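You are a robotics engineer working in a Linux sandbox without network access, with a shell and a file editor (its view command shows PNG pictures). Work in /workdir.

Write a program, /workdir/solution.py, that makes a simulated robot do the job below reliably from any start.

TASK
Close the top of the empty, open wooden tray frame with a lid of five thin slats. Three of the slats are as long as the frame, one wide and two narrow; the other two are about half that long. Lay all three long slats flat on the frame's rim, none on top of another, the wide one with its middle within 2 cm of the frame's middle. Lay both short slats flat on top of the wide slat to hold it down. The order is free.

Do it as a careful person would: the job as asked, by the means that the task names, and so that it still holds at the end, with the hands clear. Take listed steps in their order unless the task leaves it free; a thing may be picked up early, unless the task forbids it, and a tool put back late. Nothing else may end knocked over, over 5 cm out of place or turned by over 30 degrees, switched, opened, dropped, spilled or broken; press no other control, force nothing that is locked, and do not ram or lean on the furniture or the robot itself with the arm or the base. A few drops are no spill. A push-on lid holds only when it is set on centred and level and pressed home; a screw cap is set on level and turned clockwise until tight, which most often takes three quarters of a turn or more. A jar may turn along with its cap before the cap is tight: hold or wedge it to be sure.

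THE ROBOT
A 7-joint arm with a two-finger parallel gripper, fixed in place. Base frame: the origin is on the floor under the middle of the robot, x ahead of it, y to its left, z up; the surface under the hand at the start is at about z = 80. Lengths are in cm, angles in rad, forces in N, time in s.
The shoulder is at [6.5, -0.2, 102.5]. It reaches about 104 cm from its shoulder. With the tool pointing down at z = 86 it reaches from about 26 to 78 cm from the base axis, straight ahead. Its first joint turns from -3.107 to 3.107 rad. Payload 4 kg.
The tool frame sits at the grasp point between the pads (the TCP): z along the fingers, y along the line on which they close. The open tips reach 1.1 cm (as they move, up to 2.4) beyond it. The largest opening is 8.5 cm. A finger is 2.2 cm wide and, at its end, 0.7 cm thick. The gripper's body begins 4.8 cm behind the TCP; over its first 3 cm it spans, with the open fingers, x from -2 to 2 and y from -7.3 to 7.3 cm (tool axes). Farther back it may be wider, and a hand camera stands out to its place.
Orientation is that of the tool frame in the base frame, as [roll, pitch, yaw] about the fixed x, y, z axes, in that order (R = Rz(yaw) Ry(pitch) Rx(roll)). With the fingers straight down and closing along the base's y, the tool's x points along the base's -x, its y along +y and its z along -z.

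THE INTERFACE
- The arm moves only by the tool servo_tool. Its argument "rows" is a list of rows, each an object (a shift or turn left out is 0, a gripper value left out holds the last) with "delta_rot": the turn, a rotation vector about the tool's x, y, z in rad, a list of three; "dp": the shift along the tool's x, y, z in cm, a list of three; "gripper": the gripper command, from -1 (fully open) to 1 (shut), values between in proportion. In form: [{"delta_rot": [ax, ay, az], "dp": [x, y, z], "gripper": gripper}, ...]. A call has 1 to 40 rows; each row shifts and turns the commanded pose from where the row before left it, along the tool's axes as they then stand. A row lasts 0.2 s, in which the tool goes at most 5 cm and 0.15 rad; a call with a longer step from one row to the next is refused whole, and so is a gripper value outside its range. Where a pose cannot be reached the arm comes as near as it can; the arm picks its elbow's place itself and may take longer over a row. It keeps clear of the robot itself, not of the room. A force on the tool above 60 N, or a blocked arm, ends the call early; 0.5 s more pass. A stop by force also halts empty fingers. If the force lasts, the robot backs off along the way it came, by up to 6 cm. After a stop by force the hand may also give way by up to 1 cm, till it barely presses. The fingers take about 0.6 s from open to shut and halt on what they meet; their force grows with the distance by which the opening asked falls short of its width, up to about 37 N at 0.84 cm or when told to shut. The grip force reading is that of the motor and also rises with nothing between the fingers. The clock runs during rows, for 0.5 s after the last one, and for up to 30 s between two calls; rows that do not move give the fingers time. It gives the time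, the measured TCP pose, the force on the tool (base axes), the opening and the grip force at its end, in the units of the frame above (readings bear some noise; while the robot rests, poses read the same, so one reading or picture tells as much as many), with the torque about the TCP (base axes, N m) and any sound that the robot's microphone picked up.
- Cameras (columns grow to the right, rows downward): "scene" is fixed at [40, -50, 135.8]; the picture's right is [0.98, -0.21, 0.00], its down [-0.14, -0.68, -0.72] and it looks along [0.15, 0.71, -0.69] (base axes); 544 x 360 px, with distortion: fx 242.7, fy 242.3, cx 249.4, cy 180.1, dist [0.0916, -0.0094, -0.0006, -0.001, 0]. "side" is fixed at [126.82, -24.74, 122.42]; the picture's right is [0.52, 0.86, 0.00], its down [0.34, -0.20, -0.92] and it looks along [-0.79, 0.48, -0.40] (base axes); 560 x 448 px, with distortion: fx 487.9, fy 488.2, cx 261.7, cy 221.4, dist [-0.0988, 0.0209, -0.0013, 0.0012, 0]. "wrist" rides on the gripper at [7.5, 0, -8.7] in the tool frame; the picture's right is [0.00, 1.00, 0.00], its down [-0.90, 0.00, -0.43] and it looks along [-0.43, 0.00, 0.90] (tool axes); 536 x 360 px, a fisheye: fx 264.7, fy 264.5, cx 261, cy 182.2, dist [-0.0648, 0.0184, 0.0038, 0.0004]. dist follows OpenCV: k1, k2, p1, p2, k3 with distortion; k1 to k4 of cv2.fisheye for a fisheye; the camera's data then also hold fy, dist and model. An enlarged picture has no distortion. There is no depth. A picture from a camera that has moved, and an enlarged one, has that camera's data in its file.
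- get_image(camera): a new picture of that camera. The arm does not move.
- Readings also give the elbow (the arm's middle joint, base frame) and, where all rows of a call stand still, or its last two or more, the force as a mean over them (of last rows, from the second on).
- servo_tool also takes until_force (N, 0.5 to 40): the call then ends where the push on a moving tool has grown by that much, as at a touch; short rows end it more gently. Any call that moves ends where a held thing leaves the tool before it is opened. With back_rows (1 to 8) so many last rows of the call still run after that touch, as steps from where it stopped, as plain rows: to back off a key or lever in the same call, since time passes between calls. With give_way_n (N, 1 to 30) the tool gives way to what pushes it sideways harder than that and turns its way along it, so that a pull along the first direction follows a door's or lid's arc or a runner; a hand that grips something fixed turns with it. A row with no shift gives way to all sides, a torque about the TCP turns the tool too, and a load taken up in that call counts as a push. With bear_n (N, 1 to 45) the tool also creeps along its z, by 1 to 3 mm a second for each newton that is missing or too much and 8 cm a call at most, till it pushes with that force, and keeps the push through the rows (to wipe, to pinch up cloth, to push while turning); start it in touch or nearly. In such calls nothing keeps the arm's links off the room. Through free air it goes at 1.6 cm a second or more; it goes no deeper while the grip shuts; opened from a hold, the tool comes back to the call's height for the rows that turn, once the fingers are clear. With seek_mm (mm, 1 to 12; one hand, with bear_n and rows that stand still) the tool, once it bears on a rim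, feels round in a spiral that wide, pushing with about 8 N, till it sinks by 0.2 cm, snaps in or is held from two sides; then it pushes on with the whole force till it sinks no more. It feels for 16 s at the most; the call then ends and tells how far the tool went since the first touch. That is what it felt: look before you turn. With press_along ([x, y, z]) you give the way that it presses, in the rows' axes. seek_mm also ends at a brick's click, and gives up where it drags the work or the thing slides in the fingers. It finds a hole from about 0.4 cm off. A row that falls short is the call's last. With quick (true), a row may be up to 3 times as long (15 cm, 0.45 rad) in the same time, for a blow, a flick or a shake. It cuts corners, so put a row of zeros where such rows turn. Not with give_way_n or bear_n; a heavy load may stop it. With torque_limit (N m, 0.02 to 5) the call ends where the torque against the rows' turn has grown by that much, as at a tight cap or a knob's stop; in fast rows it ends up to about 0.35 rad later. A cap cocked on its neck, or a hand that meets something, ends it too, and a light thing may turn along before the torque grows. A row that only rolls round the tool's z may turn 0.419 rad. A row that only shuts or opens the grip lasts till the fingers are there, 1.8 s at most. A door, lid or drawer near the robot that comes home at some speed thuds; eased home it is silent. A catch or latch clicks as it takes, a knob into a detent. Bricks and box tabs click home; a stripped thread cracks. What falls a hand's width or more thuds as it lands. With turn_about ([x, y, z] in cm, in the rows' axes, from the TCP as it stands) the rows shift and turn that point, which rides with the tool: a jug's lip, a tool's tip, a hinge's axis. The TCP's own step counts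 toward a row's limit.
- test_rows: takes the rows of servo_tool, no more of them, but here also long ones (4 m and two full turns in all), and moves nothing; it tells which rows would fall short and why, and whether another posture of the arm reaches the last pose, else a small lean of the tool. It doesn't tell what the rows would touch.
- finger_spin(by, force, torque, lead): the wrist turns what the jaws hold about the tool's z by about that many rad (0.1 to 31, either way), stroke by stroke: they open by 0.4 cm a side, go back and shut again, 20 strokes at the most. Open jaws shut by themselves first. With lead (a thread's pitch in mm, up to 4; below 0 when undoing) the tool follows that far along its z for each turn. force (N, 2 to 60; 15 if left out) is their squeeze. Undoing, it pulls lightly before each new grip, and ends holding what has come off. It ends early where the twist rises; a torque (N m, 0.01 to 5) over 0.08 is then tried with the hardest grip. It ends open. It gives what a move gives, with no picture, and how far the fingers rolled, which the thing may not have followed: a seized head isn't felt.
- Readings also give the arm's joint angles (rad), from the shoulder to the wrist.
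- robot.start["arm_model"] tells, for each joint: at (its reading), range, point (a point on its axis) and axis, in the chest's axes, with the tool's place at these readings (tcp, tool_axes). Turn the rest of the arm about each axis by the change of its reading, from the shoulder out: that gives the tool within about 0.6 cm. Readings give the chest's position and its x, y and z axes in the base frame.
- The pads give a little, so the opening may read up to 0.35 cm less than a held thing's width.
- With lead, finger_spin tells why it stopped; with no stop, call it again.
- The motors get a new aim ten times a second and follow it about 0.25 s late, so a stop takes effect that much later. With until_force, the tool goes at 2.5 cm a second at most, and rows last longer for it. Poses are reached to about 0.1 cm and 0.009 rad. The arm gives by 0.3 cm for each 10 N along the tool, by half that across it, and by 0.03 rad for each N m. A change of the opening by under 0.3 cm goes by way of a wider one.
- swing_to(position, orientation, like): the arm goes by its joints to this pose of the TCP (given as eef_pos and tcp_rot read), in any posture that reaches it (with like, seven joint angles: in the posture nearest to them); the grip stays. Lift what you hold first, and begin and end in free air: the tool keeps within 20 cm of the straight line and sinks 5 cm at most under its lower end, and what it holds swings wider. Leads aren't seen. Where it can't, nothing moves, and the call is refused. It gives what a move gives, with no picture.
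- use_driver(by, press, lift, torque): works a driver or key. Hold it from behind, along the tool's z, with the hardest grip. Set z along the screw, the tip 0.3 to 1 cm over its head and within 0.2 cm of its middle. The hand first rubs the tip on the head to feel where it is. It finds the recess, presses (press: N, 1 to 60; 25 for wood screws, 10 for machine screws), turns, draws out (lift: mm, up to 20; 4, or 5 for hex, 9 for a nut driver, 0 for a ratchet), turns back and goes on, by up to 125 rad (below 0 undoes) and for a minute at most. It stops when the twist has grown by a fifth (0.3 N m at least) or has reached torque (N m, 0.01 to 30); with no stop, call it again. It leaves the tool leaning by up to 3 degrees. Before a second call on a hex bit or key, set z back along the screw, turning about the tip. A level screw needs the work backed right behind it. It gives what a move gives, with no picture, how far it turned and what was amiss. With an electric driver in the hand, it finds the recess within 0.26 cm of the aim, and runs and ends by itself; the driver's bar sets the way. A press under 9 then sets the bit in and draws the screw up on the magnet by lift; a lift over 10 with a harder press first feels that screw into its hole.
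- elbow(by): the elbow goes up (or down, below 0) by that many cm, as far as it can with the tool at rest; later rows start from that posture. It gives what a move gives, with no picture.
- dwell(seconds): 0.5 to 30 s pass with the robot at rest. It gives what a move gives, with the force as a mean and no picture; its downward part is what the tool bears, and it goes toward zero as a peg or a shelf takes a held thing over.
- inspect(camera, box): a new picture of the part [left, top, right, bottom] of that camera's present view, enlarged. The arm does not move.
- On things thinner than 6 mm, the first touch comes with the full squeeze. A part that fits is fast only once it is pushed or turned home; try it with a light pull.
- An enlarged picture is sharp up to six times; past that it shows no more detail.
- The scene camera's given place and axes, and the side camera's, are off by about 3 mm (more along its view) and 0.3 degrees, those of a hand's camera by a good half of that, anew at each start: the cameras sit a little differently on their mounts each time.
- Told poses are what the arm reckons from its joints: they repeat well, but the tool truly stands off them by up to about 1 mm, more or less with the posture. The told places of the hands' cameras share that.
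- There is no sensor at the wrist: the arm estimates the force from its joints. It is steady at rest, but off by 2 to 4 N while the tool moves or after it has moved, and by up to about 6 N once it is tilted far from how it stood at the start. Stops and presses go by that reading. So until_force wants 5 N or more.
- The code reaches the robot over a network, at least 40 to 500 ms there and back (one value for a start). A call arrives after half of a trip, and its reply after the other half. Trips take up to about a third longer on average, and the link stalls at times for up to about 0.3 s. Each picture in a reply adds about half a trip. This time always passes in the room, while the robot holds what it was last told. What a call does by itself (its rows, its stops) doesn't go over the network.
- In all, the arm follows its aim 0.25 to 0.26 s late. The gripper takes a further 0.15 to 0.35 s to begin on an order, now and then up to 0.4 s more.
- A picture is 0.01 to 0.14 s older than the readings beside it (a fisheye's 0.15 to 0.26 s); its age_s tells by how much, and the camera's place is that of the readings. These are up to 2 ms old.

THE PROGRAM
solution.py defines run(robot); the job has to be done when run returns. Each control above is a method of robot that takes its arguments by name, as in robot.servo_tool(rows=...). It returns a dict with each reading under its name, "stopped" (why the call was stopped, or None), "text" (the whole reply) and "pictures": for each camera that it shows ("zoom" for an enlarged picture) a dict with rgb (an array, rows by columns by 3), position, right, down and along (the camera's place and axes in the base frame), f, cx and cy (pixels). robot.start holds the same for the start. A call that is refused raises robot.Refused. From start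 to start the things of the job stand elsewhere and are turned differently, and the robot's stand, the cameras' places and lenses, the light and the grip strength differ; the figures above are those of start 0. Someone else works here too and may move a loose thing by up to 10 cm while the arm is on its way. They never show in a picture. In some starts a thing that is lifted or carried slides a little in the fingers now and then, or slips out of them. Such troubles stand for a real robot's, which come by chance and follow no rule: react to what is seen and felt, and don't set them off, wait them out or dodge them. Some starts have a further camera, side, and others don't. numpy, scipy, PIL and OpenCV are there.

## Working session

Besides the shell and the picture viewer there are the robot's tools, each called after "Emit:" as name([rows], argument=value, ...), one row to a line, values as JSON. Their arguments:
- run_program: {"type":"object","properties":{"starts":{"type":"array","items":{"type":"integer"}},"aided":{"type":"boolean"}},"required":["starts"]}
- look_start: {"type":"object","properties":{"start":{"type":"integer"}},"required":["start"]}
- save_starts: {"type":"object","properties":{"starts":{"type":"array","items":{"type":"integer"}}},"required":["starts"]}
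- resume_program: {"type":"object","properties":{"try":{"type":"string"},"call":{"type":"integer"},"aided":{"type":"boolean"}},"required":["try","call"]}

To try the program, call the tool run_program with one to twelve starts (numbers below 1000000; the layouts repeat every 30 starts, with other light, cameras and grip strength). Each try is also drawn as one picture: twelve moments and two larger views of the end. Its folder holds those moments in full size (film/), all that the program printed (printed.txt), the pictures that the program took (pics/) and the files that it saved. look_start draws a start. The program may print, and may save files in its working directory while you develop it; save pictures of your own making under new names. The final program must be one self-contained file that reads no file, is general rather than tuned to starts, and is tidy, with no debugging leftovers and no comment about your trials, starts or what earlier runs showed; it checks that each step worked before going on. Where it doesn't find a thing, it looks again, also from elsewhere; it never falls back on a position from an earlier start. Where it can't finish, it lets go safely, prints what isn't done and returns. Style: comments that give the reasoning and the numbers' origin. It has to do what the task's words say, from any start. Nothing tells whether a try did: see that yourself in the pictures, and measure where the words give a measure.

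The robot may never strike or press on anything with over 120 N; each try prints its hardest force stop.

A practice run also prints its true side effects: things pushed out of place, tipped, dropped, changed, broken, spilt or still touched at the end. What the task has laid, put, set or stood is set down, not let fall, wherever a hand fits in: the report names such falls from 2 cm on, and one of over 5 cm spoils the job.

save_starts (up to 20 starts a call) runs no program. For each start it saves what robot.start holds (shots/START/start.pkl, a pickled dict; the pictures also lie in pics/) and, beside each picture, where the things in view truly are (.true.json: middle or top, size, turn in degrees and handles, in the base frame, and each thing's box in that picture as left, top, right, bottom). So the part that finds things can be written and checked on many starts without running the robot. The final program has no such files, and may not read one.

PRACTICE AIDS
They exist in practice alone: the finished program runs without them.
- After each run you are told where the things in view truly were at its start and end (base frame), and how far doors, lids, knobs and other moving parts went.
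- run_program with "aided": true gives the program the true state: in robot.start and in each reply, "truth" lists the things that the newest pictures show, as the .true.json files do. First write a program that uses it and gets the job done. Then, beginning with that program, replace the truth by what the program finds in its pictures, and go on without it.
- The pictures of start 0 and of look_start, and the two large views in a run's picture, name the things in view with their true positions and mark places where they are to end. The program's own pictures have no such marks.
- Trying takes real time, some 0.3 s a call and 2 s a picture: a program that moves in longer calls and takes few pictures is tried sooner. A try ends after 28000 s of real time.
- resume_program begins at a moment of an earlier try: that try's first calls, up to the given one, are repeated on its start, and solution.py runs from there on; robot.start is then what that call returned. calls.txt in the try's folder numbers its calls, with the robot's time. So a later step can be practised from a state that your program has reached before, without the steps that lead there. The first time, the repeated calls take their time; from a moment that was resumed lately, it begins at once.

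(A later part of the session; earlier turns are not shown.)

```bash
cd /workdir; cat > show.py <<'E'
import pickle, json, numpy as np, cv2
for s in range(30):
    d=pickle.load(open(f'shots/{s}/start.pkl','rb'))
    print(s, d['eef_pos'], d['tcp_rot'], d['chest position'], d['arm_model']['point'][1], {c:(p['rgb'].shape[:2], p['f'], p['model'], np.round(p['position'])) for c,p in d['pictures'].items()})
    T={}
    for c in d['pictures']:
        for t in json.load(open(f'shots/{s}/pics/000_{c}.true.json'))['things']:
            T.setdefault((t['name'],tuple(t['centre'])),[t,[]])[1].append(c)
    for k,(t,cs) in sorted(T.items()):
        print('    ',t['name'],t['centre'],t['size'],t['yaw'],'r=%.0f'%np.hypot(*t['centre'][:2]),''.join(c[:2]+' ' for c in cs))
E
python3 show.py
```

```text
0 [17.67, 42.46, 100.2] [3.142, 0.0, -3.141] [0.0, 0.0, 102.49] [6.51, -0.17, 0.0] {'scene': ((360, 544), 242.7, 'radial', array([ 40., -50., 136.])), 'wrist': ((360, 536), 264.7, 'fisheye', array([ 10.,  42., 109.])), 'side': ((448, 560), 487.9, 'radial', array([127., -25., 122.]))}
     dry leaf [42.3, 59.3, 80.5] [5.4, 2.4, 1.0] 71.0 r=73 sc wr si 
     long slat [68.9, -4.7, 80.6] [23.6, 4.6, 1.2] 58.0 r=69 sc wr si 
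     long slat [85.6, 19.9, 80.6] [23.6, 4.6, 1.2] -110.0 r=88 sc wr si 
     pencil [12.7, 76.4, 80.4] [17.2, 0.8, 0.8] 138.0 r=77 sc wr si 
     short slat [38.9, 24.7, 80.6] [12.6, 4.6, 1.2] 175.0 r=46 sc wr si 
     short slat [54.4, 4.2, 80.6] [12.6, 4.6, 1.2] 140.0 r=55 sc wr si 
     tray frame [50.2, 36.1, 82.3] [23.6, 15.0, 4.6] 135.0 r=62 sc wr si 
     wide slat [9.2, 45.1, 80.6] [23.6, 6.0, 1.2] 135.0 r=46 sc wr si 
1 [9.44, 44.08, 103.02] [3.141, 0.0, 3.141] [-0.0, 0.0, 102.48] [6.53, -0.06, 0.0] {'scene': ((360, 544), 222.1, 'radial', array([ 40., -65., 152.])), 'wrist': ((360, 536), 264.7, 'fisheye', array([  2.,  44., 112.])), 'side': ((448, 560), 449.6, 'radial', array([106., -30., 136.]))}
     dry leaf [35.2, 59.3, 80.5] [5.4, 2.4, 1.0] 71.0 r=69 sc wr si 
     long slat [51.0, 4.2, 80.6] [23.6, 4.6, 1.2] 141.0 r=51 sc wr si 
     long slat [68.5, 11.5, 80.6] [23.6, 4.6, 1.2] -76.0 r=69 sc wr si 
     pencil [5.7, 76.4, 80.4] [17.2, 0.8, 0.8] 138.0 r=77 sc wr si 
     short slat [19.0, 32.7, 80.6] [12.6, 4.6, 1.2] 159.0 r=38 sc wr si 
     short slat [30.2, 22.6, 80.6] [12.6, 4.6, 1.2] 76.0 r=38 sc wr si 
     tray frame [41.4, 39.2, 82.3] [23.6, 15.0, 4.6] -41.0 r=57 sc wr si 
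     wide slat [19.7, 59.4, 80.6] [23.6, 6.0, 1.2] 135.0 r=63 sc wr si 
2 [45.57, -6.68, 105.14] [3.141, 0.002, -3.141] [-0.0, 0.01, 102.49] [6.47, 0.25, 0.0] {'scene': ((360, 544), 172.0, 'radial', array([ 40.,  65., 152.])), 'wrist': ((360, 536), 264.7, 'fisheye', array([ 38.,  -7., 114.])), 'side': ((448, 560), 525.9, 'radial', array([-20., 105., 126.]))}
     long slat [59.0, 26.2, 80.6] [23.6, 4.6, 1.2] 46.0 r=65 sc wr si 
     long slat [70.9, 11.7, 80.6] [23.6, 4.6, 1.2] 161.0 r=72 sc wr si 
     short slat [11.1, 35.3, 80.6] [12.6, 4.6, 1.2] 80.0 r=37 sc wr si 
     short slat [42.6, 5.3, 80.6] [12.6, 4.6, 1.2] -73.0 r=43 sc wr si 
     tray frame [33.4, 28.1, 82.3] [23.6, 15.0, 4.6] -42.0 r=44 sc wr si 
     wide slat [11.7, 53.6, 80.6] [23.6, 6.0, 1.2] 135.0 r=55 sc wr si 
3 [50.15, 15.04, 98.96] [3.141, -0.002, -3.138] [0.02, -0.01, 102.47] [5.89, -0.53, 0.0] {'scene': ((360, 544), 216.6, 'radial', array([ 22.,  65., 136.])), 'wrist': ((360, 536), 264.7, 'fisheye', array([ 43.,  15., 108.])), 'side': ((448, 560), 518.6, 'radial', array([-51.,  82., 127.]))}
     dry leaf [53.0, 51.9, 80.5] [6.4, 1.6, 1.0] -16.0 r=74 sc wr si 
     dry leaf [54.9, 44.7, 80.3] [3.2, 1.0, 0.6] 78.0 r=71 sc wr si 
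     dry leaf [75.6, 24.7, 80.2] [3.8, 1.4, 0.5] 66.0 r=80 sc wr si 
     dry leaf [77.8, 40.8, 80.5] [7.0, 1.5, 1.0] 106.0 r=88 sc wr si 
     long slat [53.0, -7.1, 80.6] [23.6, 4.6, 1.2] 154.0 r=53 sc wr si 
     long slat [82.0, 7.8, 80.6] [23.6, 4.6, 1.2] -137.0 r=82 sc wr si 
     short slat [25.4, 31.7, 80.6] [12.6, 4.6, 1.2] 86.0 r=41 sc wr si 
     short slat [39.7, 11.0, 80.6] [12.6, 4.6, 1.2] -30.0 r=41 sc wr si 
     tray frame [49.5, 33.9, 82.3] [23.6, 15.0, 4.6] -35.0 r=60 sc wr si 
     wide slat [0.1, 44.8, 80.6] [23.6, 6.0, 1.2] 135.0 r=45 sc wr si 
4 [35.27, 29.47, 103.04] [-3.141, 0.0, -3.142] [-0.01, -0.0, 102.48] [6.36, -0.4, 0.0] {'scene': ((360, 544), 238.4, 'radial', array([ 22., -65., 136.])), 'wrist': ((360, 536), 264.7, 'fisheye', array([ 28.,  29., 112.])), 'side': ((448, 560), 478.2, 'radial', array([ 38., 117., 127.]))}
     dry leaf [45.9, 62.8, 80.5] [5.4, 2.4, 1.0] 71.0 r=78 sc wr si 
     dry leaf [60.1, 58.9, 80.5] [6.4, 1.6, 1.0] -16.0 r=84 sc wr si 
     dry leaf [62.0, 51.8, 80.3] [3.2, 1.0, 0.6] 78.0 r=81 sc wr si 
     long slat [53.5, 23.1, 80.6] [23.6, 4.6, 1.2] -49.0 r=58 sc wr si 
     long slat [78.1, 13.6, 80.6] [23.6, 4.6, 1.2] 76.0 r=79 sc wr si 
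     short slat [32.7, 31.3, 80.6] [12.6, 4.6, 1.2] 31.0 r=45 sc wr si 
     short slat [47.2, 14.7, 80.6] [12.6, 4.6, 1.2] -15.0 r=49 sc wr si 
     tray frame [59.1, 40.7, 82.3] [23.6, 15.0, 4.6] 133.0 r=72 sc wr si 
     wide slat [27.2, 50.7, 80.6] [23.6, 6.0, 1.2] 135.0 r=58 sc wr si 
5 [37.54, 26.54, 100.01] [-3.141, 0.0, -3.142] [0.0, -0.0, 102.48] [6.27, -0.47, 0.0] {'scene': ((360, 544), 250.1, 'radial', array([ 22., -65., 136.])), 'wrist': ((360, 536), 264.7, 'fisheye', array([ 30.,  27., 109.])), 'side': ((448, 560), 569.8, 'radial', array([-63.,  89., 119.]))}
     dry leaf [71.8, 42.0, 80.5] [5.4, 2.4, 1.0] 26.0 r=83 sc wr si 
     long slat [46.1, -9.8, 80.6] [23.6, 4.6, 1.2] -121.0 r=47 sc wr si 
     long slat [74.4, -18.9, 80.6] [23.6, 4.6, 1.2] 31.0 r=77 sc wr si 
     short slat [41.3, 19.3, 80.6] [12.6, 4.6, 1.2] -31.0 r=46 sc wr si 
     short slat [43.8, 36.1, 80.6] [12.6, 4.6, 1.2] -77.0 r=57 sc wr si 
     tray frame [61.0, 20.0, 82.3] [23.6, 15.0, 4.6] 90.0 r=64 sc wr si 
     wide slat [55.7, 51.9, 80.6] [23.6, 6.0, 1.2] 90.0 r=76 sc wr si 
6 [37.3, 26.9, 102.93] [-3.142, 0.0, 3.142] [0.01, -0.01, 102.48] [6.28, -0.46, 0.0] {'scene': ((360, 544), 240.4, 'radial', array([ 22., -50., 136.])), 'wrist': ((360, 536), 264.7, 'fisheye', array([ 30.,  27., 112.])), 'side': ((448, 560), 569.8, 'radial', array([109., -83., 139.]))}
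     dry leaf [45.9, 55.7, 80.5] [5.4, 2.4, 1.0] 71.0 r=72 sc wr si 
     dry leaf [60.1, 51.9, 80.5] [6.4, 1.6, 1.0] -16.0 r=79 sc wr si 
     long slat [52.4, 6.4, 80.6] [23.6, 4.6, 1.2] -136.0 r=53 sc wr si 
     long slat [75.9, 8.5, 80.6] [23.6, 4.6, 1.2] 137.0 r=76 sc wr si 
     short slat [28.7, 33.7, 80.6] [12.6, 4.6, 1.2] 22.0 r=44 sc wr si 
     short slat [46.6, 17.0, 80.6] [12.6, 4.6, 1.2] 59.0 r=50 sc wr si 
     tray frame [53.7, 32.5, 82.3] [23.6, 15.0, 4.6] 135.0 r=63 sc wr si 
     wide slat [30.5, 48.2, 80.6] [23.6, 6.0, 1.2] 135.0 r=57 sc wr si 
7 [52.75, -13.07, 102.23] [3.141, 0.0, -3.142] [-0.01, -0.0, 102.47] [6.08, -0.53, 0.0] {'scene': ((360, 544), 195.3, 'radial', array([  5.,  65., 152.])), 'wrist': ((360, 536), 264.7, 'fisheye', array([ 45., -13., 111.])), 'side': ((448, 560), 552.2, 'radial', array([-36., 100., 115.]))}
     long slat [62.2, 2.4, 80.6] [23.6, 4.6, 1.2] 138.0 r=62 sc wr si 
     long slat [77.6, 14.8, 80.6] [23.6, 4.6, 1.2] -126.0 r=79 sc wr si 
     short slat [16.9, 38.7, 80.6] [12.6, 4.6, 1.2] -105.0 r=42 sc wr si 
     short slat [51.5, -0.2, 80.6] [12.6, 4.6, 1.2] 135.0 r=52 sc wr si 
     tray frame [50.2, 36.1, 82.3] [23.6, 15.0, 4.6] 135.0 r=62 sc wr si 
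     wide slat [14.4, 63.9, 80.6] [23.6, 6.0, 1.2] 135.0 r=66 sc wr si 
8 [28.83, 33.65, 108.54] [3.142, 0.0, 3.14] [-0.01, -0.0, 102.48] [6.42, -0.33, 0.0] {'scene': ((360, 544), 255.7, 'radial', array([ 40., -50., 136.])), 'wrist': ((360, 536), 264.7, 'fisheye', array([ 21.,  34., 117.])), 'side': ((448, 560), 515.4, 'radial', array([136.,  55., 133.]))}
     dry leaf [45.9, 62.8, 80.5] [5.4, 2.4, 1.0] 71.0 r=78 sc wr si 
     long slat [68.8, 0.6, 80.6] [23.6, 4.6, 1.2] 31.0 r=69 sc wr si 
     long slat [85.4, 17.4, 80.6] [23.6, 4.6, 1.2] -89.0 r=87 sc wr si 
     short slat [48.5, 49.6, 80.6] [12.6, 4.6, 1.2] 35.0 r=69 sc wr si 
     short slat [57.9, 11.7, 80.6] [12.6, 4.6, 1.2] 154.0 r=59 sc wr si 
     tray frame [61.2, 37.8, 82.3] [23.6, 15.0, 4.6] 133.0 r=72 sc wr si 
     wide slat [24.2, 47.9, 80.6] [23.6, 6.0, 1.2] 135.0 r=54 sc wr si 
9 [51.1, -3.52, 98.84] [3.141, 0.0, -3.141] [-0.01, -0.0, 102.48] [6.25, -0.48, 0.0] {'scene': ((360, 544), 172.0, 'radial', array([  5.,  50., 136.])), 'wrist': ((360, 536), 264.7, 'fisheye', array([ 44.,  -4., 108.])), 'side': ((448, 560), 530.1, 'radial', array([-12., 103., 122.]))}
     long slat [49.6, 11.7, 80.6] [23.6, 4.6, 1.2] -138.0 r=51 sc wr si 
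     long slat [73.5, 9.9, 80.6] [23.6, 4.6, 1.2] -178.0 r=74 sc wr si 
     short slat [35.0, 29.9, 80.6] [12.6, 4.6, 1.2] 171.0 r=46 sc wr si 
     short slat [42.4, 18.4, 80.6] [12.6, 4.6, 1.2] -135.0 r=46 sc wr si 
     tray frame [48.2, 39.7, 82.3] [23.6, 15.0, 4.6] -38.0 r=62 sc wr si 
     wide slat [25.3, 57.0, 80.6] [23.6, 6.0, 1.2] 135.0 r=62 sc wr si 
10 [45.81, 3.87, 102.91] [-3.141, 0.0, -3.142] [-0.0, -0.01, 102.49] [5.67, -0.42, 0.0] {'scene': ((360, 544), 232.1, 'radial', array([ 22.,  50., 152.])), 'wrist': ((360, 536), 264.7, 'fisheye', array([ 38.,   4., 112.])), 'side': ((448, 560), 430.4, 'radial', array([131.,  -2., 136.]))}
     long slat [61.1, 24.3, 80.6] [23.6, 4.6, 1.2] -155.0 r=66 sc wr si 
     long slat [84.5, 22.0, 80.6] [23.6, 4.6, 1.2] 74.0 r=87 sc wr si 
     short slat [32.6, 30.5, 80.6] [12.6, 4.6, 1.2] -24.0 r=45 sc wr si 
     short slat [42.7, 15.6, 80.6] [12.6, 4.6, 1.2] -43.0 r=45 sc wr si 
     tray frame [46.7, 39.6, 82.3] [23.6, 15.0, 4.6] 135.0 r=61 sc wr si 
     wide slat [14.4, 50.6, 80.6] [23.6, 6.0, 1.2] 135.0 r=53 sc wr si 
11 [32.87, 33.12, 106.37] [-3.14, 0.0, -3.141] [0.0, 0.02, 102.48] [6.4, -0.36, 0.0] {'scene': ((360, 544), 193.0, 'radial', array([ 40., -50., 152.])), 'wrist': ((360, 536), 264.7, 'fisheye', array([ 25.,  33., 115.])), 'side': ((448, 560), 492.8, 'radial', array([-19., 107., 123.]))}
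     dry leaf [45.9, 62.8, 80.5] [5.4, 2.4, 1.0] 71.0 r=78 sc wr si 
     dry leaf [62.0, 51.8, 80.3] [3.2, 1.0, 0.6] 78.0 r=81 sc wr si 
     long slat [63.5, 4.7, 80.6] [23.6, 4.6, 1.2] 174.0 r=64 sc wr si 
     long slat [91.3, 19.0, 80.6] [23.6, 4.6, 1.2] 58.0 r=93 sc wr si 
     short slat [32.8, 34.1, 80.6] [12.6, 4.6, 1.2] -120.0 r=47 sc wr si 
     short slat [53.0, 18.3, 80.6] [12.6, 4.6, 1.2] 62.0 r=56 sc wr si 
     tray frame [53.7, 39.6, 82.3] [23.6, 15.0, 4.6] 135.0 r=67 sc wr si 
     wide slat [14.1, 44.5, 80.6] [23.6, 6.0, 1.2] 135.0 r=47 sc wr si 
12 [54.22, 3.92, 101.69] [3.141, 0.0, -3.141] [0.02, -0.02, 102.47] [5.77, -0.49, 0.0] {'scene': ((360, 544), 205.2, 'radial', array([ 40.,  50., 152.])), 'wrist': ((360, 536), 264.7, 'fisheye', array([ 47.,   4., 110.])), 'side': ((448, 560), 569.8, 'radial', array([ 98., -96., 115.]))}
     dry leaf [79.2, 28.3, 80.2] [3.8, 1.4, 0.5] 66.0 r=84 sc wr si 
     long slat [58.5, 9.7, 80.6] [23.6, 4.6, 1.2] 142.0 r=59 sc wr si 
     long slat [79.5, 12.4, 80.6] [23.6, 4.6, 1.2] -36.0 r=80 sc wr si 
     short slat [25.2, 36.2, 80.6] [12.6, 4.6, 1.2] 58.0 r=44 sc wr si 
     short slat [51.9, -0.6, 80.6] [12.6, 4.6, 1.2] -61.0 r=52 sc wr si 
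     tray frame [50.2, 36.1, 82.3] [23.6, 15.0, 4.6] 135.0 r=62 sc wr si 
     wide slat [34.4, 73.0, 80.6] [23.6, 6.0, 1.2] 135.0 r=81 sc wr si 
13 [44.47, 11.65, 102.33] [3.141, 0.0, -3.141] [0.01, 0.01, 102.49] [5.77, -0.48, 0.0] {'scene': ((360, 544), 219.5, 'radial', array([ 22., -50., 136.])), 'wrist': ((360, 536), 264.7, 'fisheye', array([ 37.,  12., 111.])), 'side': ((448, 560), 464.3, 'radial', array([  7., 114., 128.]))}
     dry leaf [56.5, 48.3, 80.5] [6.4, 1.6, 1.0] -16.0 r=74 sc wr si 
     dry leaf [58.4, 41.2, 80.3] [3.2, 1.0, 0.6] 78.0 r=71 sc wr si 
     dry leaf [79.2, 21.2, 80.2] [3.8, 1.4, 0.5] 66.0 r=82 sc wr si 
     long slat [63.5, -8.1, 80.6] [23.6, 4.6, 1.2] -22.0 r=64 sc wr si 
     long slat [87.8, 20.8, 80.6] [23.6, 4.6, 1.2] -45.0 r=90 sc wr si 
     short slat [17.0, 36.3, 80.6] [12.6, 4.6, 1.2] -161.0 r=40 sc wr si 
     short slat [25.9, 22.6, 80.6] [12.6, 4.6, 1.2] 138.0 r=34 sc wr si 
     tray frame [51.8, 27.9, 82.3] [23.6, 15.0, 4.6] 152.0 r=59 sc wr si 
     wide slat [35.2, 68.4, 80.6] [23.6, 6.0, 1.2] 135.0 r=77 sc wr si 
14 [41.5, 19.87, 108.19] [-3.141, 0.0, 3.141] [-0.0, 0.0, 102.48] [6.04, -0.54, 0.0] {'scene': ((360, 544), 258.2, 'radial', array([ 22., -50., 136.])), 'wrist': ((360, 536), 264.7, 'fisheye', array([ 34.,  20., 117.])), 'side': ((448, 560), 487.4, 'radial', array([ 95., -48., 128.]))}
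     long slat [55.6, 13.6, 80.6] [23.6, 4.6, 1.2] -136.0 r=57 sc wr si 
     long slat [68.7, 1.0, 80.6] [23.6, 4.6, 1.2] 107.0 r=69 sc wr si 
     short slat [33.9, 55.6, 80.6] [12.6, 4.6, 1.2] -173.0 r=65 sc wr si 
     short slat [37.5, 29.3, 80.6] [12.6, 4.6, 1.2] 91.0 r=48 sc wr si 
     tray frame [53.7, 39.6, 82.3] [23.6, 15.0, 4.6] 135.0 r=67 sc wr si 
     wide slat [16.8, 47.6, 80.6] [23.6, 6.0, 1.2] 135.0 r=50 sc wr si 
15 [43.06, 16.2, 104.68] [-3.141, 0.0, -3.14] [0.0, -0.01, 102.48] [5.97, -0.54, 0.0] {'scene': ((360, 544), 233.3, 'radial', array([  5.,  65., 136.])), 'wrist': ((360, 536), 264.7, 'fisheye', array([ 36.,  16., 113.])), 'side': ((448, 560), 492.4, 'radial', array([ 56., 116., 128.]))}
     dry leaf [70.4, 27.8, 80.3] [3.2, 1.0, 0.6] 33.0 r=76 sc wr si 
     dry leaf [71.0, -1.0, 80.2] [3.8, 1.4, 0.5] 21.0 r=71 sc wr si 
     dry leaf [74.1, 34.2, 80.5] [6.4, 1.6, 1.0] -61.0 r=82 sc wr si 
     long slat [36.3, -1.9, 80.6] [23.6, 4.6, 1.2] -41.0 r=36 sc wr si 
     long slat [73.9, -19.8, 80.6] [23.6, 4.6, 1.2] 3.0 r=77 sc wr si 
     short slat [33.5, 22.9, 80.6] [12.6, 4.6, 1.2] 144.0 r=41 sc wr si 
     short slat [37.3, 48.6, 80.6] [12.6, 4.6, 1.2] -103.0 r=61 sc wr si 
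     tray frame [55.3, 28.4, 82.3] [23.6, 15.0, 4.6] 85.0 r=62 sc wr si 
     wide slat [59.2, 56.6, 80.6] [23.6, 6.0, 1.2] 90.0 r=82 sc wr si 
16 [35.33, 29.41, 103.24] [3.142, 0.0, -3.142] [0.01, 0.01, 102.48] [6.36, -0.4, 0.0] {'scene': ((360, 544), 233.6, 'radial', array([  5.,  65., 136.])), 'wrist': ((360, 536), 264.7, 'fisheye', array([ 28.,  29., 112.])), 'side': ((448, 560), 569.8, 'radial', array([-61.,  99., 143.]))}
     dry leaf [35.2, 59.3, 80.5] [5.4, 2.4, 1.0] 71.0 r=69 sc wr si 
     dry leaf [39.8, 62.2, 80.2] [1.8, 0.7, 0.4] 70.0 r=74 sc wr si 
     dry leaf [49.4, 55.4, 80.5] [6.4, 1.6, 1.0] -16.0 r=74 sc wr si 
     dry leaf [72.1, 28.3, 80.2] [3.8, 1.4, 0.5] 66.0 r=77 sc wr si 
     long slat [47.3, 10.1, 80.6] [23.6, 4.6, 1.2] 18.0 r=48 sc wr si 
     long slat [70.6, 14.1, 80.6] [23.6, 4.6, 1.2] 152.0 r=72 sc wr si 
     short slat [9.5, 47.4, 80.6] [12.6, 4.6, 1.2] 105.0 r=48 sc wr si 
     short slat [33.9, 14.8, 80.6] [12.6, 4.6, 1.2] -129.0 r=37 sc wr si 
     tray frame [25.3, 32.1, 82.3] [23.6, 15.0, 4.6] 124.0 r=41 sc wr si 
     wide slat [23.7, 55.4, 80.6] [23.6, 6.0, 1.2] 135.0 r=60 sc wr si 
17 [29.33, 35.43, 106.35] [-3.142, 0.0, -3.141] [0.01, 0.01, 102.47] [6.44, -0.32, 0.0] {'scene': ((360, 544), 250.5, 'radial', array([ 40.,  65., 152.])), 'wrist': ((360, 536), 264.7, 'fisheye', array([ 22.,  35., 115.])), 'side': ((448, 560), 472.2, 'radial', array([ 66., -69., 132.]))}
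     dry leaf [42.3, 59.3, 80.5] [5.4, 2.4, 1.0] 71.0 r=73 sc wr si 
     dry leaf [56.5, 55.4, 80.5] [6.4, 1.6, 1.0] -16.0 r=79 sc wr si 
     long slat [52.5, 2.1, 80.6] [23.6, 4.6, 1.2] -53.0 r=53 sc wr si 
     long slat [77.2, 8.3, 80.6] [23.6, 4.6, 1.2] -26.0 r=78 sc wr si 
     short slat [27.3, 28.8, 80.6] [12.6, 4.6, 1.2] 16.0 r=40 sc wr si 
     short slat [37.3, 18.0, 80.6] [12.6, 4.6, 1.2] 47.0 r=41 sc wr si 
     tray frame [51.0, 37.4, 82.3] [23.6, 15.0, 4.6] 132.0 r=63 sc wr si 
     wide slat [16.2, 51.1, 80.6] [23.6, 6.0, 1.2] 135.0 r=54 sc wr si 
18 [14.35, 44.4, 102.52] [3.142, 0.001, 3.142] [0.0, 0.01, 102.48] [6.52, -0.12, 0.0] {'scene': ((360, 544), 172.0, 'radial', array([ 40.,  50., 136.])), 'wrist': ((360, 536), 264.7, 'fisheye', array([  7.,  44., 111.])), 'side': ((448, 560), 544.8, 'radial', array([ 96., -52., 114.]))}
     dry leaf [38.8, 55.7, 80.5] [5.4, 2.4, 1.0] 71.0 r=68 sc wr si 
     dry leaf [43.3, 58.7, 80.2] [1.8, 0.7, 0.4] 70.0 r=73 sc wr si 
     long slat [62.1, -1.8, 80.6] [23.6, 4.6, 1.2] 112.0 r=62 sc wr si 
     long slat [70.9, 11.9, 80.6] [23.6, 4.6, 1.2] 159.0 r=72 sc wr si 
     pencil [9.2, 72.8, 80.4] [17.2, 0.8, 0.8] 138.0 r=73 sc wr si 
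     short slat [20.0, 40.8, 80.6] [12.6, 4.6, 1.2] -19.0 r=45 sc wr si 
     short slat [43.3, 11.9, 80.6] [12.6, 4.6, 1.2] 33.0 r=45 sc wr si 
     tray frame [46.7, 32.5, 82.3] [23.6, 15.0, 4.6] 135.0 r=57 sc wr si 
     wide slat [30.2, 52.5, 80.6] [23.6, 6.0, 1.2] 135.0 r=61 sc wr si 
19 [43.96, 13.46, 108.48] [-3.141, 0.0, 3.142] [0.01, -0.01, 102.49] [5.78, -0.49, 0.0] {'scene': ((360, 544), 218.5, 'radial', array([  5.,  65., 152.])), 'wrist': ((360, 536), 264.7, 'fisheye', array([ 36.,  13., 117.])), 'side': ((448, 560), 511.3, 'radial', array([ 86., -58., 115.]))}
     dry leaf [54.9, 44.7, 80.3] [3.2, 1.0, 0.6] 78.0 r=71 sc wr si 
     dry leaf [75.6, 24.7, 80.2] [3.8, 1.4, 0.5] 66.0 r=80 sc wr si 
     long slat [49.6, 7.7, 80.6] [23.6, 4.6, 1.2] -134.0 r=50 sc wr si 
     long slat [62.0, -6.2, 80.6] [23.6, 4.6, 1.2] -47.0 r=62 sc wr si 
     short slat [23.6, 24.0, 80.6] [12.6, 4.6, 1.2] -61.0 r=34 sc wr si 
     short slat [41.9, 25.6, 80.6] [12.6, 4.6, 1.2] 98.0 r=49 sc wr si 
     tray frame [64.3, 33.0, 82.3] [23.6, 15.0, 4.6] 140.0 r=72 sc wr si 
     wide slat [18.9, 51.8, 80.6] [23.6, 6.0, 1.2] 135.0 r=55 sc wr si 
20 [22.57, 40.05, 100.2] [-3.141, 0.0, 3.141] [-0.0, -0.0, 102.49] [6.48, -0.25, 0.0] {'scene': ((360, 544), 279.8, 'radial', array([ 40., -50., 136.])), 'wrist': ((360, 536), 264.7, 'fisheye', array([ 15.,  40., 109.])), 'side': ((448, 560), 549.7, 'radial', array([ 78., -59., 130.]))}
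     dry leaf [42.3, 59.3, 80.5] [5.4, 2.4, 1.0] 71.0 r=73 sc wr si 
     dry leaf [56.5, 55.4, 80.5] [6.4, 1.6, 1.0] -16.0 r=79 sc wr si 
     long slat [59.3, 3.3, 80.6] [23.6, 4.6, 1.2] 172.0 r=59 sc wr si 
     long slat [76.7, 14.6, 80.6] [23.6, 4.6, 1.2] 133.0 r=78 sc wr si 
     pencil [12.7, 76.4, 80.4] [17.2, 0.8, 0.8] 138.0 r=77 sc wr si 
     short slat [26.5, 31.2, 80.6] [12.6, 4.6, 1.2] 119.0 r=41 sc wr si 
     short slat [29.8, 50.8, 80.6] [12.6, 4.6, 1.2] 2.0 r=59 sc wr si 
     tray frame [48.2, 35.1, 82.3] [23.6, 15.0, 4.6] 137.0 r=60 sc wr si 
     wide slat [9.5, 68.8, 80.6] [23.6, 6.0, 1.2] 135.0 r=69 sc wr si 
21 [26.72, 37.45, 99.71] [-3.141, 0.002, -3.14] [0.01, 0.01, 102.49] [6.47, -0.27, 0.0] {'scene': ((360, 544), 214.9, 'radial', array([ 22., -65., 136.])), 'wrist': ((360, 536), 264.7, 'fisheye', array([ 19.,  37., 108.])), 'side': ((448, 560), 569.8, 'radial', array([-29., 108., 116.]))}
     dry leaf [42.3, 59.3, 80.5] [5.4, 2.4, 1.0] 71.0 r=73 sc wr si 
     dry leaf [46.9, 62.2, 80.2] [1.8, 0.7, 0.4] 70.0 r=78 sc wr si 
     dry leaf [56.5, 55.4, 80.5] [6.4, 1.6, 1.0] -16.0 r=79 sc wr si 
     dry leaf [58.4, 48.3, 80.3] [3.2, 1.0, 0.6] 78.0 r=76 sc wr si 
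     long slat [62.2, 7.1, 80.6] [23.6, 4.6, 1.2] 135.0 r=63 sc wr si 
     long slat [87.3, 17.8, 80.6] [23.6, 4.6, 1.2] 75.0 r=89 sc wr si 
     short slat [35.2, 25.3, 80.6] [12.6, 4.6, 1.2] 149.0 r=43 sc wr si 
     short slat [51.9, 2.7, 80.6] [12.6, 4.6, 1.2] -119.0 r=52 sc wr si 
     tray frame [50.2, 36.1, 82.3] [23.6, 15.0, 4.6] 135.0 r=62 sc wr si 
     wide slat [26.8, 69.7, 80.6] [23.6, 6.0, 1.2] 135.0 r=75 sc wr si 
22 [33.33, 40.84, 100.19] [3.141, 0.0, 3.142] [-0.01, -0.01, 102.48] [6.46, -0.28, 0.0] {'scene': ((360, 544), 209.1, 'radial', array([ 22., -50., 136.])), 'wrist': ((360, 536), 264.7, 'fisheye', array([ 26.,  41., 109.])), 'side': ((448, 560), 508.5, 'radial', array([101., -47., 118.]))}
     dry leaf [49.4, 59.3, 80.5] [5.4, 2.4, 1.0] 71.0 r=77 sc wr si 
     dry leaf [62.3, 66.9, 80.2] [5.6, 1.8, 0.4] 36.0 r=91 sc wr si 
     dry leaf [63.6, 55.4, 80.5] [6.4, 1.6, 1.0] -16.0 r=84 sc wr si 
     long slat [62.7, 12.9, 80.6] [23.6, 4.6, 1.2] -121.0 r=64 sc wr si 
     long slat [81.2, 17.0, 80.6] [23.6, 4.6, 1.2] 42.0 r=83 sc wr si 
     pencil [19.8, 76.4, 80.4] [17.2, 0.8, 0.8] 138.0 r=79 sc wr si 
     short slat [41.2, 48.3, 80.6] [12.6, 4.6, 1.2] 136.0 r=63 sc wr si 
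     short slat [48.3, 27.8, 80.6] [12.6, 4.6, 1.2] 46.0 r=56 sc wr si 
     tray frame [61.0, 38.6, 82.3] [23.6, 15.0, 4.6] 135.0 r=72 sc wr si 
     wide slat [23.3, 36.7, 80.6] [23.6, 6.0, 1.2] 135.0 r=43 sc wr si 
23 [25.55, 33.42, 101.79] [3.142, 0.0, 3.141] [0.02, 0.01, 102.49] [6.46, -0.27, 0.0] {'scene': ((360, 544), 210.8, 'radial', array([ 40.,  65., 136.])), 'wrist': ((360, 536), 264.7, 'fisheye', array([ 18.,  33., 111.])), 'side': ((448, 560), 569.8, 'radial', array([135., -56., 143.]))}
     dry leaf [38.8, 55.7, 80.5] [5.4, 2.4, 1.0] 71.0 r=68 sc wr si 
     dry leaf [43.3, 58.7, 80.2] [1.8, 0.7, 0.4] 70.0 r=73 sc wr si 
     dry leaf [53.0, 51.9, 80.5] [6.4, 1.6, 1.0] -16.0 r=74 sc wr si 
     dry leaf [54.9, 44.7, 80.3] [3.2, 1.0, 0.6] 78.0 r=71 sc wr si 
     long slat [68.1, -4.0, 80.6] [23.6, 4.6, 1.2] 45.0 r=68 sc wr si 
     long slat [75.6, 14.2, 80.6] [23.6, 4.6, 1.2] -35.0 r=77 sc wr si 
     short slat [19.2, 33.2, 80.6] [12.6, 4.6, 1.2] 85.0 r=38 sc wr si 
     short slat [35.5, 19.2, 80.6] [12.6, 4.6, 1.2] -34.0 r=40 sc wr si 
     tray frame [46.7, 32.5, 82.3] [23.6, 15.0, 4.6] 135.0 r=57 sc wr si 
     wide slat [9.4, 54.9, 80.6] [23.6, 6.0, 1.2] 135.0 r=56 sc wr si 
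24 [21.19, 40.79, 107.66] [-3.142, 0.0, 3.142] [0.01, 0.01, 102.49] [6.5, -0.19, 0.0] {'scene': ((360, 544), 242.1, 'radial', array([ 40., -65., 152.])), 'wrist': ((360, 536), 264.7, 'fisheye', array([ 14.,  41., 116.])), 'side': ((448, 560), 547.6, 'radial', array([126., -31., 117.]))}
     dry leaf [45.9, 62.8, 80.5] [5.4, 2.4, 1.0] 71.0 r=78 sc wr si 
     long slat [62.6, 10.0, 80.6] [23.6, 4.6, 1.2] 88.0 r=63 sc wr si 
     long slat [87.3, 18.8, 80.6] [23.6, 4.6, 1.2] 141.0 r=89 sc wr si 
     short slat [39.0, 26.2, 80.6] [12.6, 4.6, 1.2] 45.0 r=47 sc wr si 
     short slat [46.2, 16.8, 80.6] [12.6, 4.6, 1.2] 66.0 r=49 sc wr si 
     tray frame [61.9, 37.5, 82.3] [23.6, 15.0, 4.6] 41.0 r=72 sc wr si 
     wide slat [20.4, 53.9, 80.6] [23.6, 6.0, 1.2] 135.0 r=58 sc wr si 
25 [45.97, 1.05, 108.19] [-3.142, 0.002, -3.142] [-0.01, 0.01, 102.47] [5.61, -0.36, 0.0] {'scene': ((360, 544), 179.4, 'radial', array([ 22.,  50., 152.])), 'wrist': ((360, 536), 264.7, 'fisheye', array([ 38.,   1., 117.])), 'side': ((448, 560), 403.0, 'radial', array([124.,  86., 134.]))}
     long slat [65.3, -7.4, 80.6] [23.6, 4.6, 1.2] 100.0 r=66 sc wr si 
     long slat [87.3, 16.0, 80.6] [23.6, 4.6, 1.2] -107.0 r=89 sc wr si 
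     short slat [43.9, 11.8, 80.6] [12.6, 4.6, 1.2] -99.0 r=45 sc wr si 
     short slat [51.5, 41.6, 80.6] [12.6, 4.6, 1.2] -158.0 r=66 sc wr si 
     tray frame [64.1, 29.7, 82.3] [23.6, 15.0, 4.6] 57.0 r=71 sc wr si 
     wide slat [25.4, 71.9, 80.6] [23.6, 6.0, 1.2] 135.0 r=76 sc wr si 
26 [54.22, -3.84, 99.47] [3.141, 0.002, -3.141] [0.0, -0.0, 102.48] [6.21, -0.49, 0.0] {'scene': ((360, 544), 172.0, 'radial', array([ 22.,  65., 136.])), 'wrist': ((360, 536), 264.7, 'fisheye', array([ 47.,  -4., 108.])), 'side': ((448, 560), 569.8, 'radial', array([-74., 105., 130.]))}
     long slat [56.3, 8.3, 80.6] [23.6, 4.6, 1.2] 173.0 r=57 sc wr si 
     long slat [76.8, 16.8, 80.6] [23.6, 4.6, 1.2] -69.0 r=79 sc wr si 
     short slat [16.8, 45.7, 80.6] [12.6, 4.6, 1.2] -73.0 r=49 sc wr si 
     short slat [42.4, 23.2, 80.6] [12.6, 4.6, 1.2] 86.0 r=48 sc wr si 
     tray frame [50.6, 42.2, 82.3] [23.6, 15.0, 4.6] 142.0 r=66 sc wr si 
     wide slat [16.0, 62.8, 80.6] [23.6, 6.0, 1.2] 135.0 r=65 sc wr si 
27 [54.35, 0.66, 100.86] [-3.141, 0.0, -3.14] [0.0, -0.0, 102.48] [5.74, -0.47, 0.0] {'scene': ((360, 544), 215.1, 'radial', array([  5.,  50., 136.])), 'wrist': ((360, 536), 264.7, 'fisheye', array([ 47.,   1., 110.])), 'side': ((448, 560), 440.1, 'radial', array([ 98.,  85., 126.]))}
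     dry leaf [71.8, 7.0, 80.5] [5.4, 2.4, 1.0] 26.0 r=72 sc wr si 
     dry leaf [75.5, -12.2, 80.3] [3.2, 1.0, 0.6] 33.0 r=76 sc wr si 
     dry leaf [79.1, -5.8, 80.5] [6.4, 1.6, 1.0] -61.0 r=79 sc wr si 
     dry leaf [86.3, 3.3, 80.2] [5.6, 1.8, 0.4] -9.0 r=86 sc wr si 
     dry leaf [90.8, -12.3, 80.4] [3.5, 2.6, 0.8] 137.0 r=92 sc wr si 
     long slat [44.2, -51.4, 80.6] [23.6, 4.6, 1.2] -164.0 r=68 sc wr si 
     long slat [70.5, -58.9, 80.6] [23.6, 4.6, 1.2] 173.0 r=92 sc wr si 
     pencil [63.0, 40.0, 80.4] [17.2, 0.8, 0.8] 93.0 r=75 sc wr si 
     short slat [37.7, -17.2, 80.6] [12.6, 4.6, 1.2] -155.0 r=41 sc wr si 
     short slat [40.8, 10.9, 80.6] [12.6, 4.6, 1.2] 140.0 r=42 sc wr si 
     tray frame [61.0, -15.0, 82.3] [23.6, 15.0, 4.6] 90.0 r=63 sc wr si 
     wide slat [46.4, 33.1, 80.6] [23.6, 6.0, 1.2] 90.0 r=57 sc wr si 
28 [12.37, 44.3, 102.58] [3.138, 0.002, -3.14] [0.02, -0.0, 102.47] [6.53, -0.1, 0.0] {'scene': ((360, 544), 172.0, 'radial', array([ 40.,  65., 136.])), 'wrist': ((360, 536), 264.7, 'fisheye', array([  5.,  44., 111.])), 'side': ((448, 560), 475.3, 'radial', array([  3., 115., 124.]))}
     dry leaf [38.8, 55.7, 80.5] [5.4, 2.4, 1.0] 71.0 r=68 sc wr si 
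     long slat [63.4, 20.4, 80.6] [23.6, 4.6, 1.2] 39.0 r=67 sc wr si 
     long slat [75.7, 8.8, 80.6] [23.6, 4.6, 1.2] 29.0 r=76 sc wr si 
     pencil [9.2, 72.8, 80.4] [17.2, 0.8, 0.8] 138.0 r=73 sc wr si 
     short slat [31.0, 41.8, 80.6] [12.6, 4.6, 1.2] -121.0 r=52 sc wr si 
     short slat [46.2, 6.4, 80.6] [12.6, 4.6, 1.2] 142.0 r=47 sc wr si 
     tray frame [49.0, 32.3, 82.3] [23.6, 15.0, 4.6] -33.0 r=59 sc wr si 
     wide slat [33.6, 71.5, 80.6] [23.6, 6.0, 1.2] 135.0 r=79 sc wr si 
29 [47.95, 28.79, 100.53] [3.14, 0.0, -3.141] [0.0, -0.0, 102.47] [6.23, -0.48, 0.0] {'scene': ((360, 544), 231.6, 'radial', array([ 40., -50., 136.])), 'wrist': ((360, 536), 264.7, 'fisheye', array([ 40.,  29., 109.])), 'side': ((448, 560), 490.3, 'radial', array([137.,  -5., 120.]))}
     dry leaf [42.3, 59.3, 80.5] [5.4, 2.4, 1.0] 71.0 r=73 sc wr si 
     dry leaf [46.9, 62.2, 80.2] [1.8, 0.7, 0.4] 70.0 r=78 sc wr si 
     dry leaf [55.2, 66.9, 80.2] [5.6, 1.8, 0.4] 36.0 r=87 sc wr si 
     dry leaf [56.5, 55.4, 80.5] [6.4, 1.6, 1.0] -16.0 r=79 sc wr si 
     dry leaf [58.4, 48.3, 80.3] [3.2, 1.0, 0.6] 78.0 r=76 sc wr si 
     dry leaf [69.4, 59.0, 80.4] [3.5, 2.6, 0.8] -178.0 r=91 sc wr si 
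     dry leaf [71.3, 61.3, 80.7] [3.9, 1.4, 1.4] -78.0 r=94 sc wr si 
     dry leaf [79.2, 28.3, 80.2] [3.8, 1.4, 0.5] 66.0 r=84 sc wr si 
     dry leaf [81.4, 44.3, 80.5] [7.0, 1.5, 1.0] 106.0 r=93 sc wr si 
     long slat [68.6, -0.1, 80.6] [23.6, 4.6, 1.2] -23.0 r=69 sc wr si 
     long slat [88.8, 16.7, 80.6] [23.6, 4.6, 1.2] 43.0 r=90 sc wr si 
     short slat [31.0, 49.0, 80.6] [12.6, 4.6, 1.2] -125.0 r=58 sc wr si 
     short slat [45.4, 7.6, 80.6] [12.6, 4.6, 1.2] -65.0 r=46 sc wr si 
     tray frame [48.1, 33.5, 82.3] [23.6, 15.0, 4.6] -46.0 r=59 sc wr si 
     wide slat [5.2, 56.3, 80.6] [23.6, 6.0, 1.2] 135.0 r=57 sc wr si 
```

```bash
cd /workdir; mkdir -p v; cat > mont.py <<'E'
import pickle, numpy as np, cv2
for cam,per,cols in (('scene',12,3),('wrist',12,3),('side',9,3)):
    for k in range(0,30,per):
        ims=[]
        for s in range(k,min(30,k+per)):
            d=pickle.load(open(f'shots/{s}/start.pkl','rb'))
            im=d['pictures'][cam]['rgb'][:,:,::-1].copy()
            cv2.putText(im,str(s),(5,25),0,0.9,(0,255,255),2)
            ims.append(im)
        while len(ims)%cols: ims.append(ims[0]*0)
        cv2.imwrite(f'v/{cam}_{k}.png',np.vstack([np.hstack(ims[i:i+cols]) for i in range(0,len(ims),cols)]))
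E
python3 mont.py; ls v
```

```text
scene_0.png
scene_12.png
scene_24.png
side_0.png
side_18.png
side_27.png
side_9.png
wrist_0.png
wrist_12.png
wrist_24.png
```

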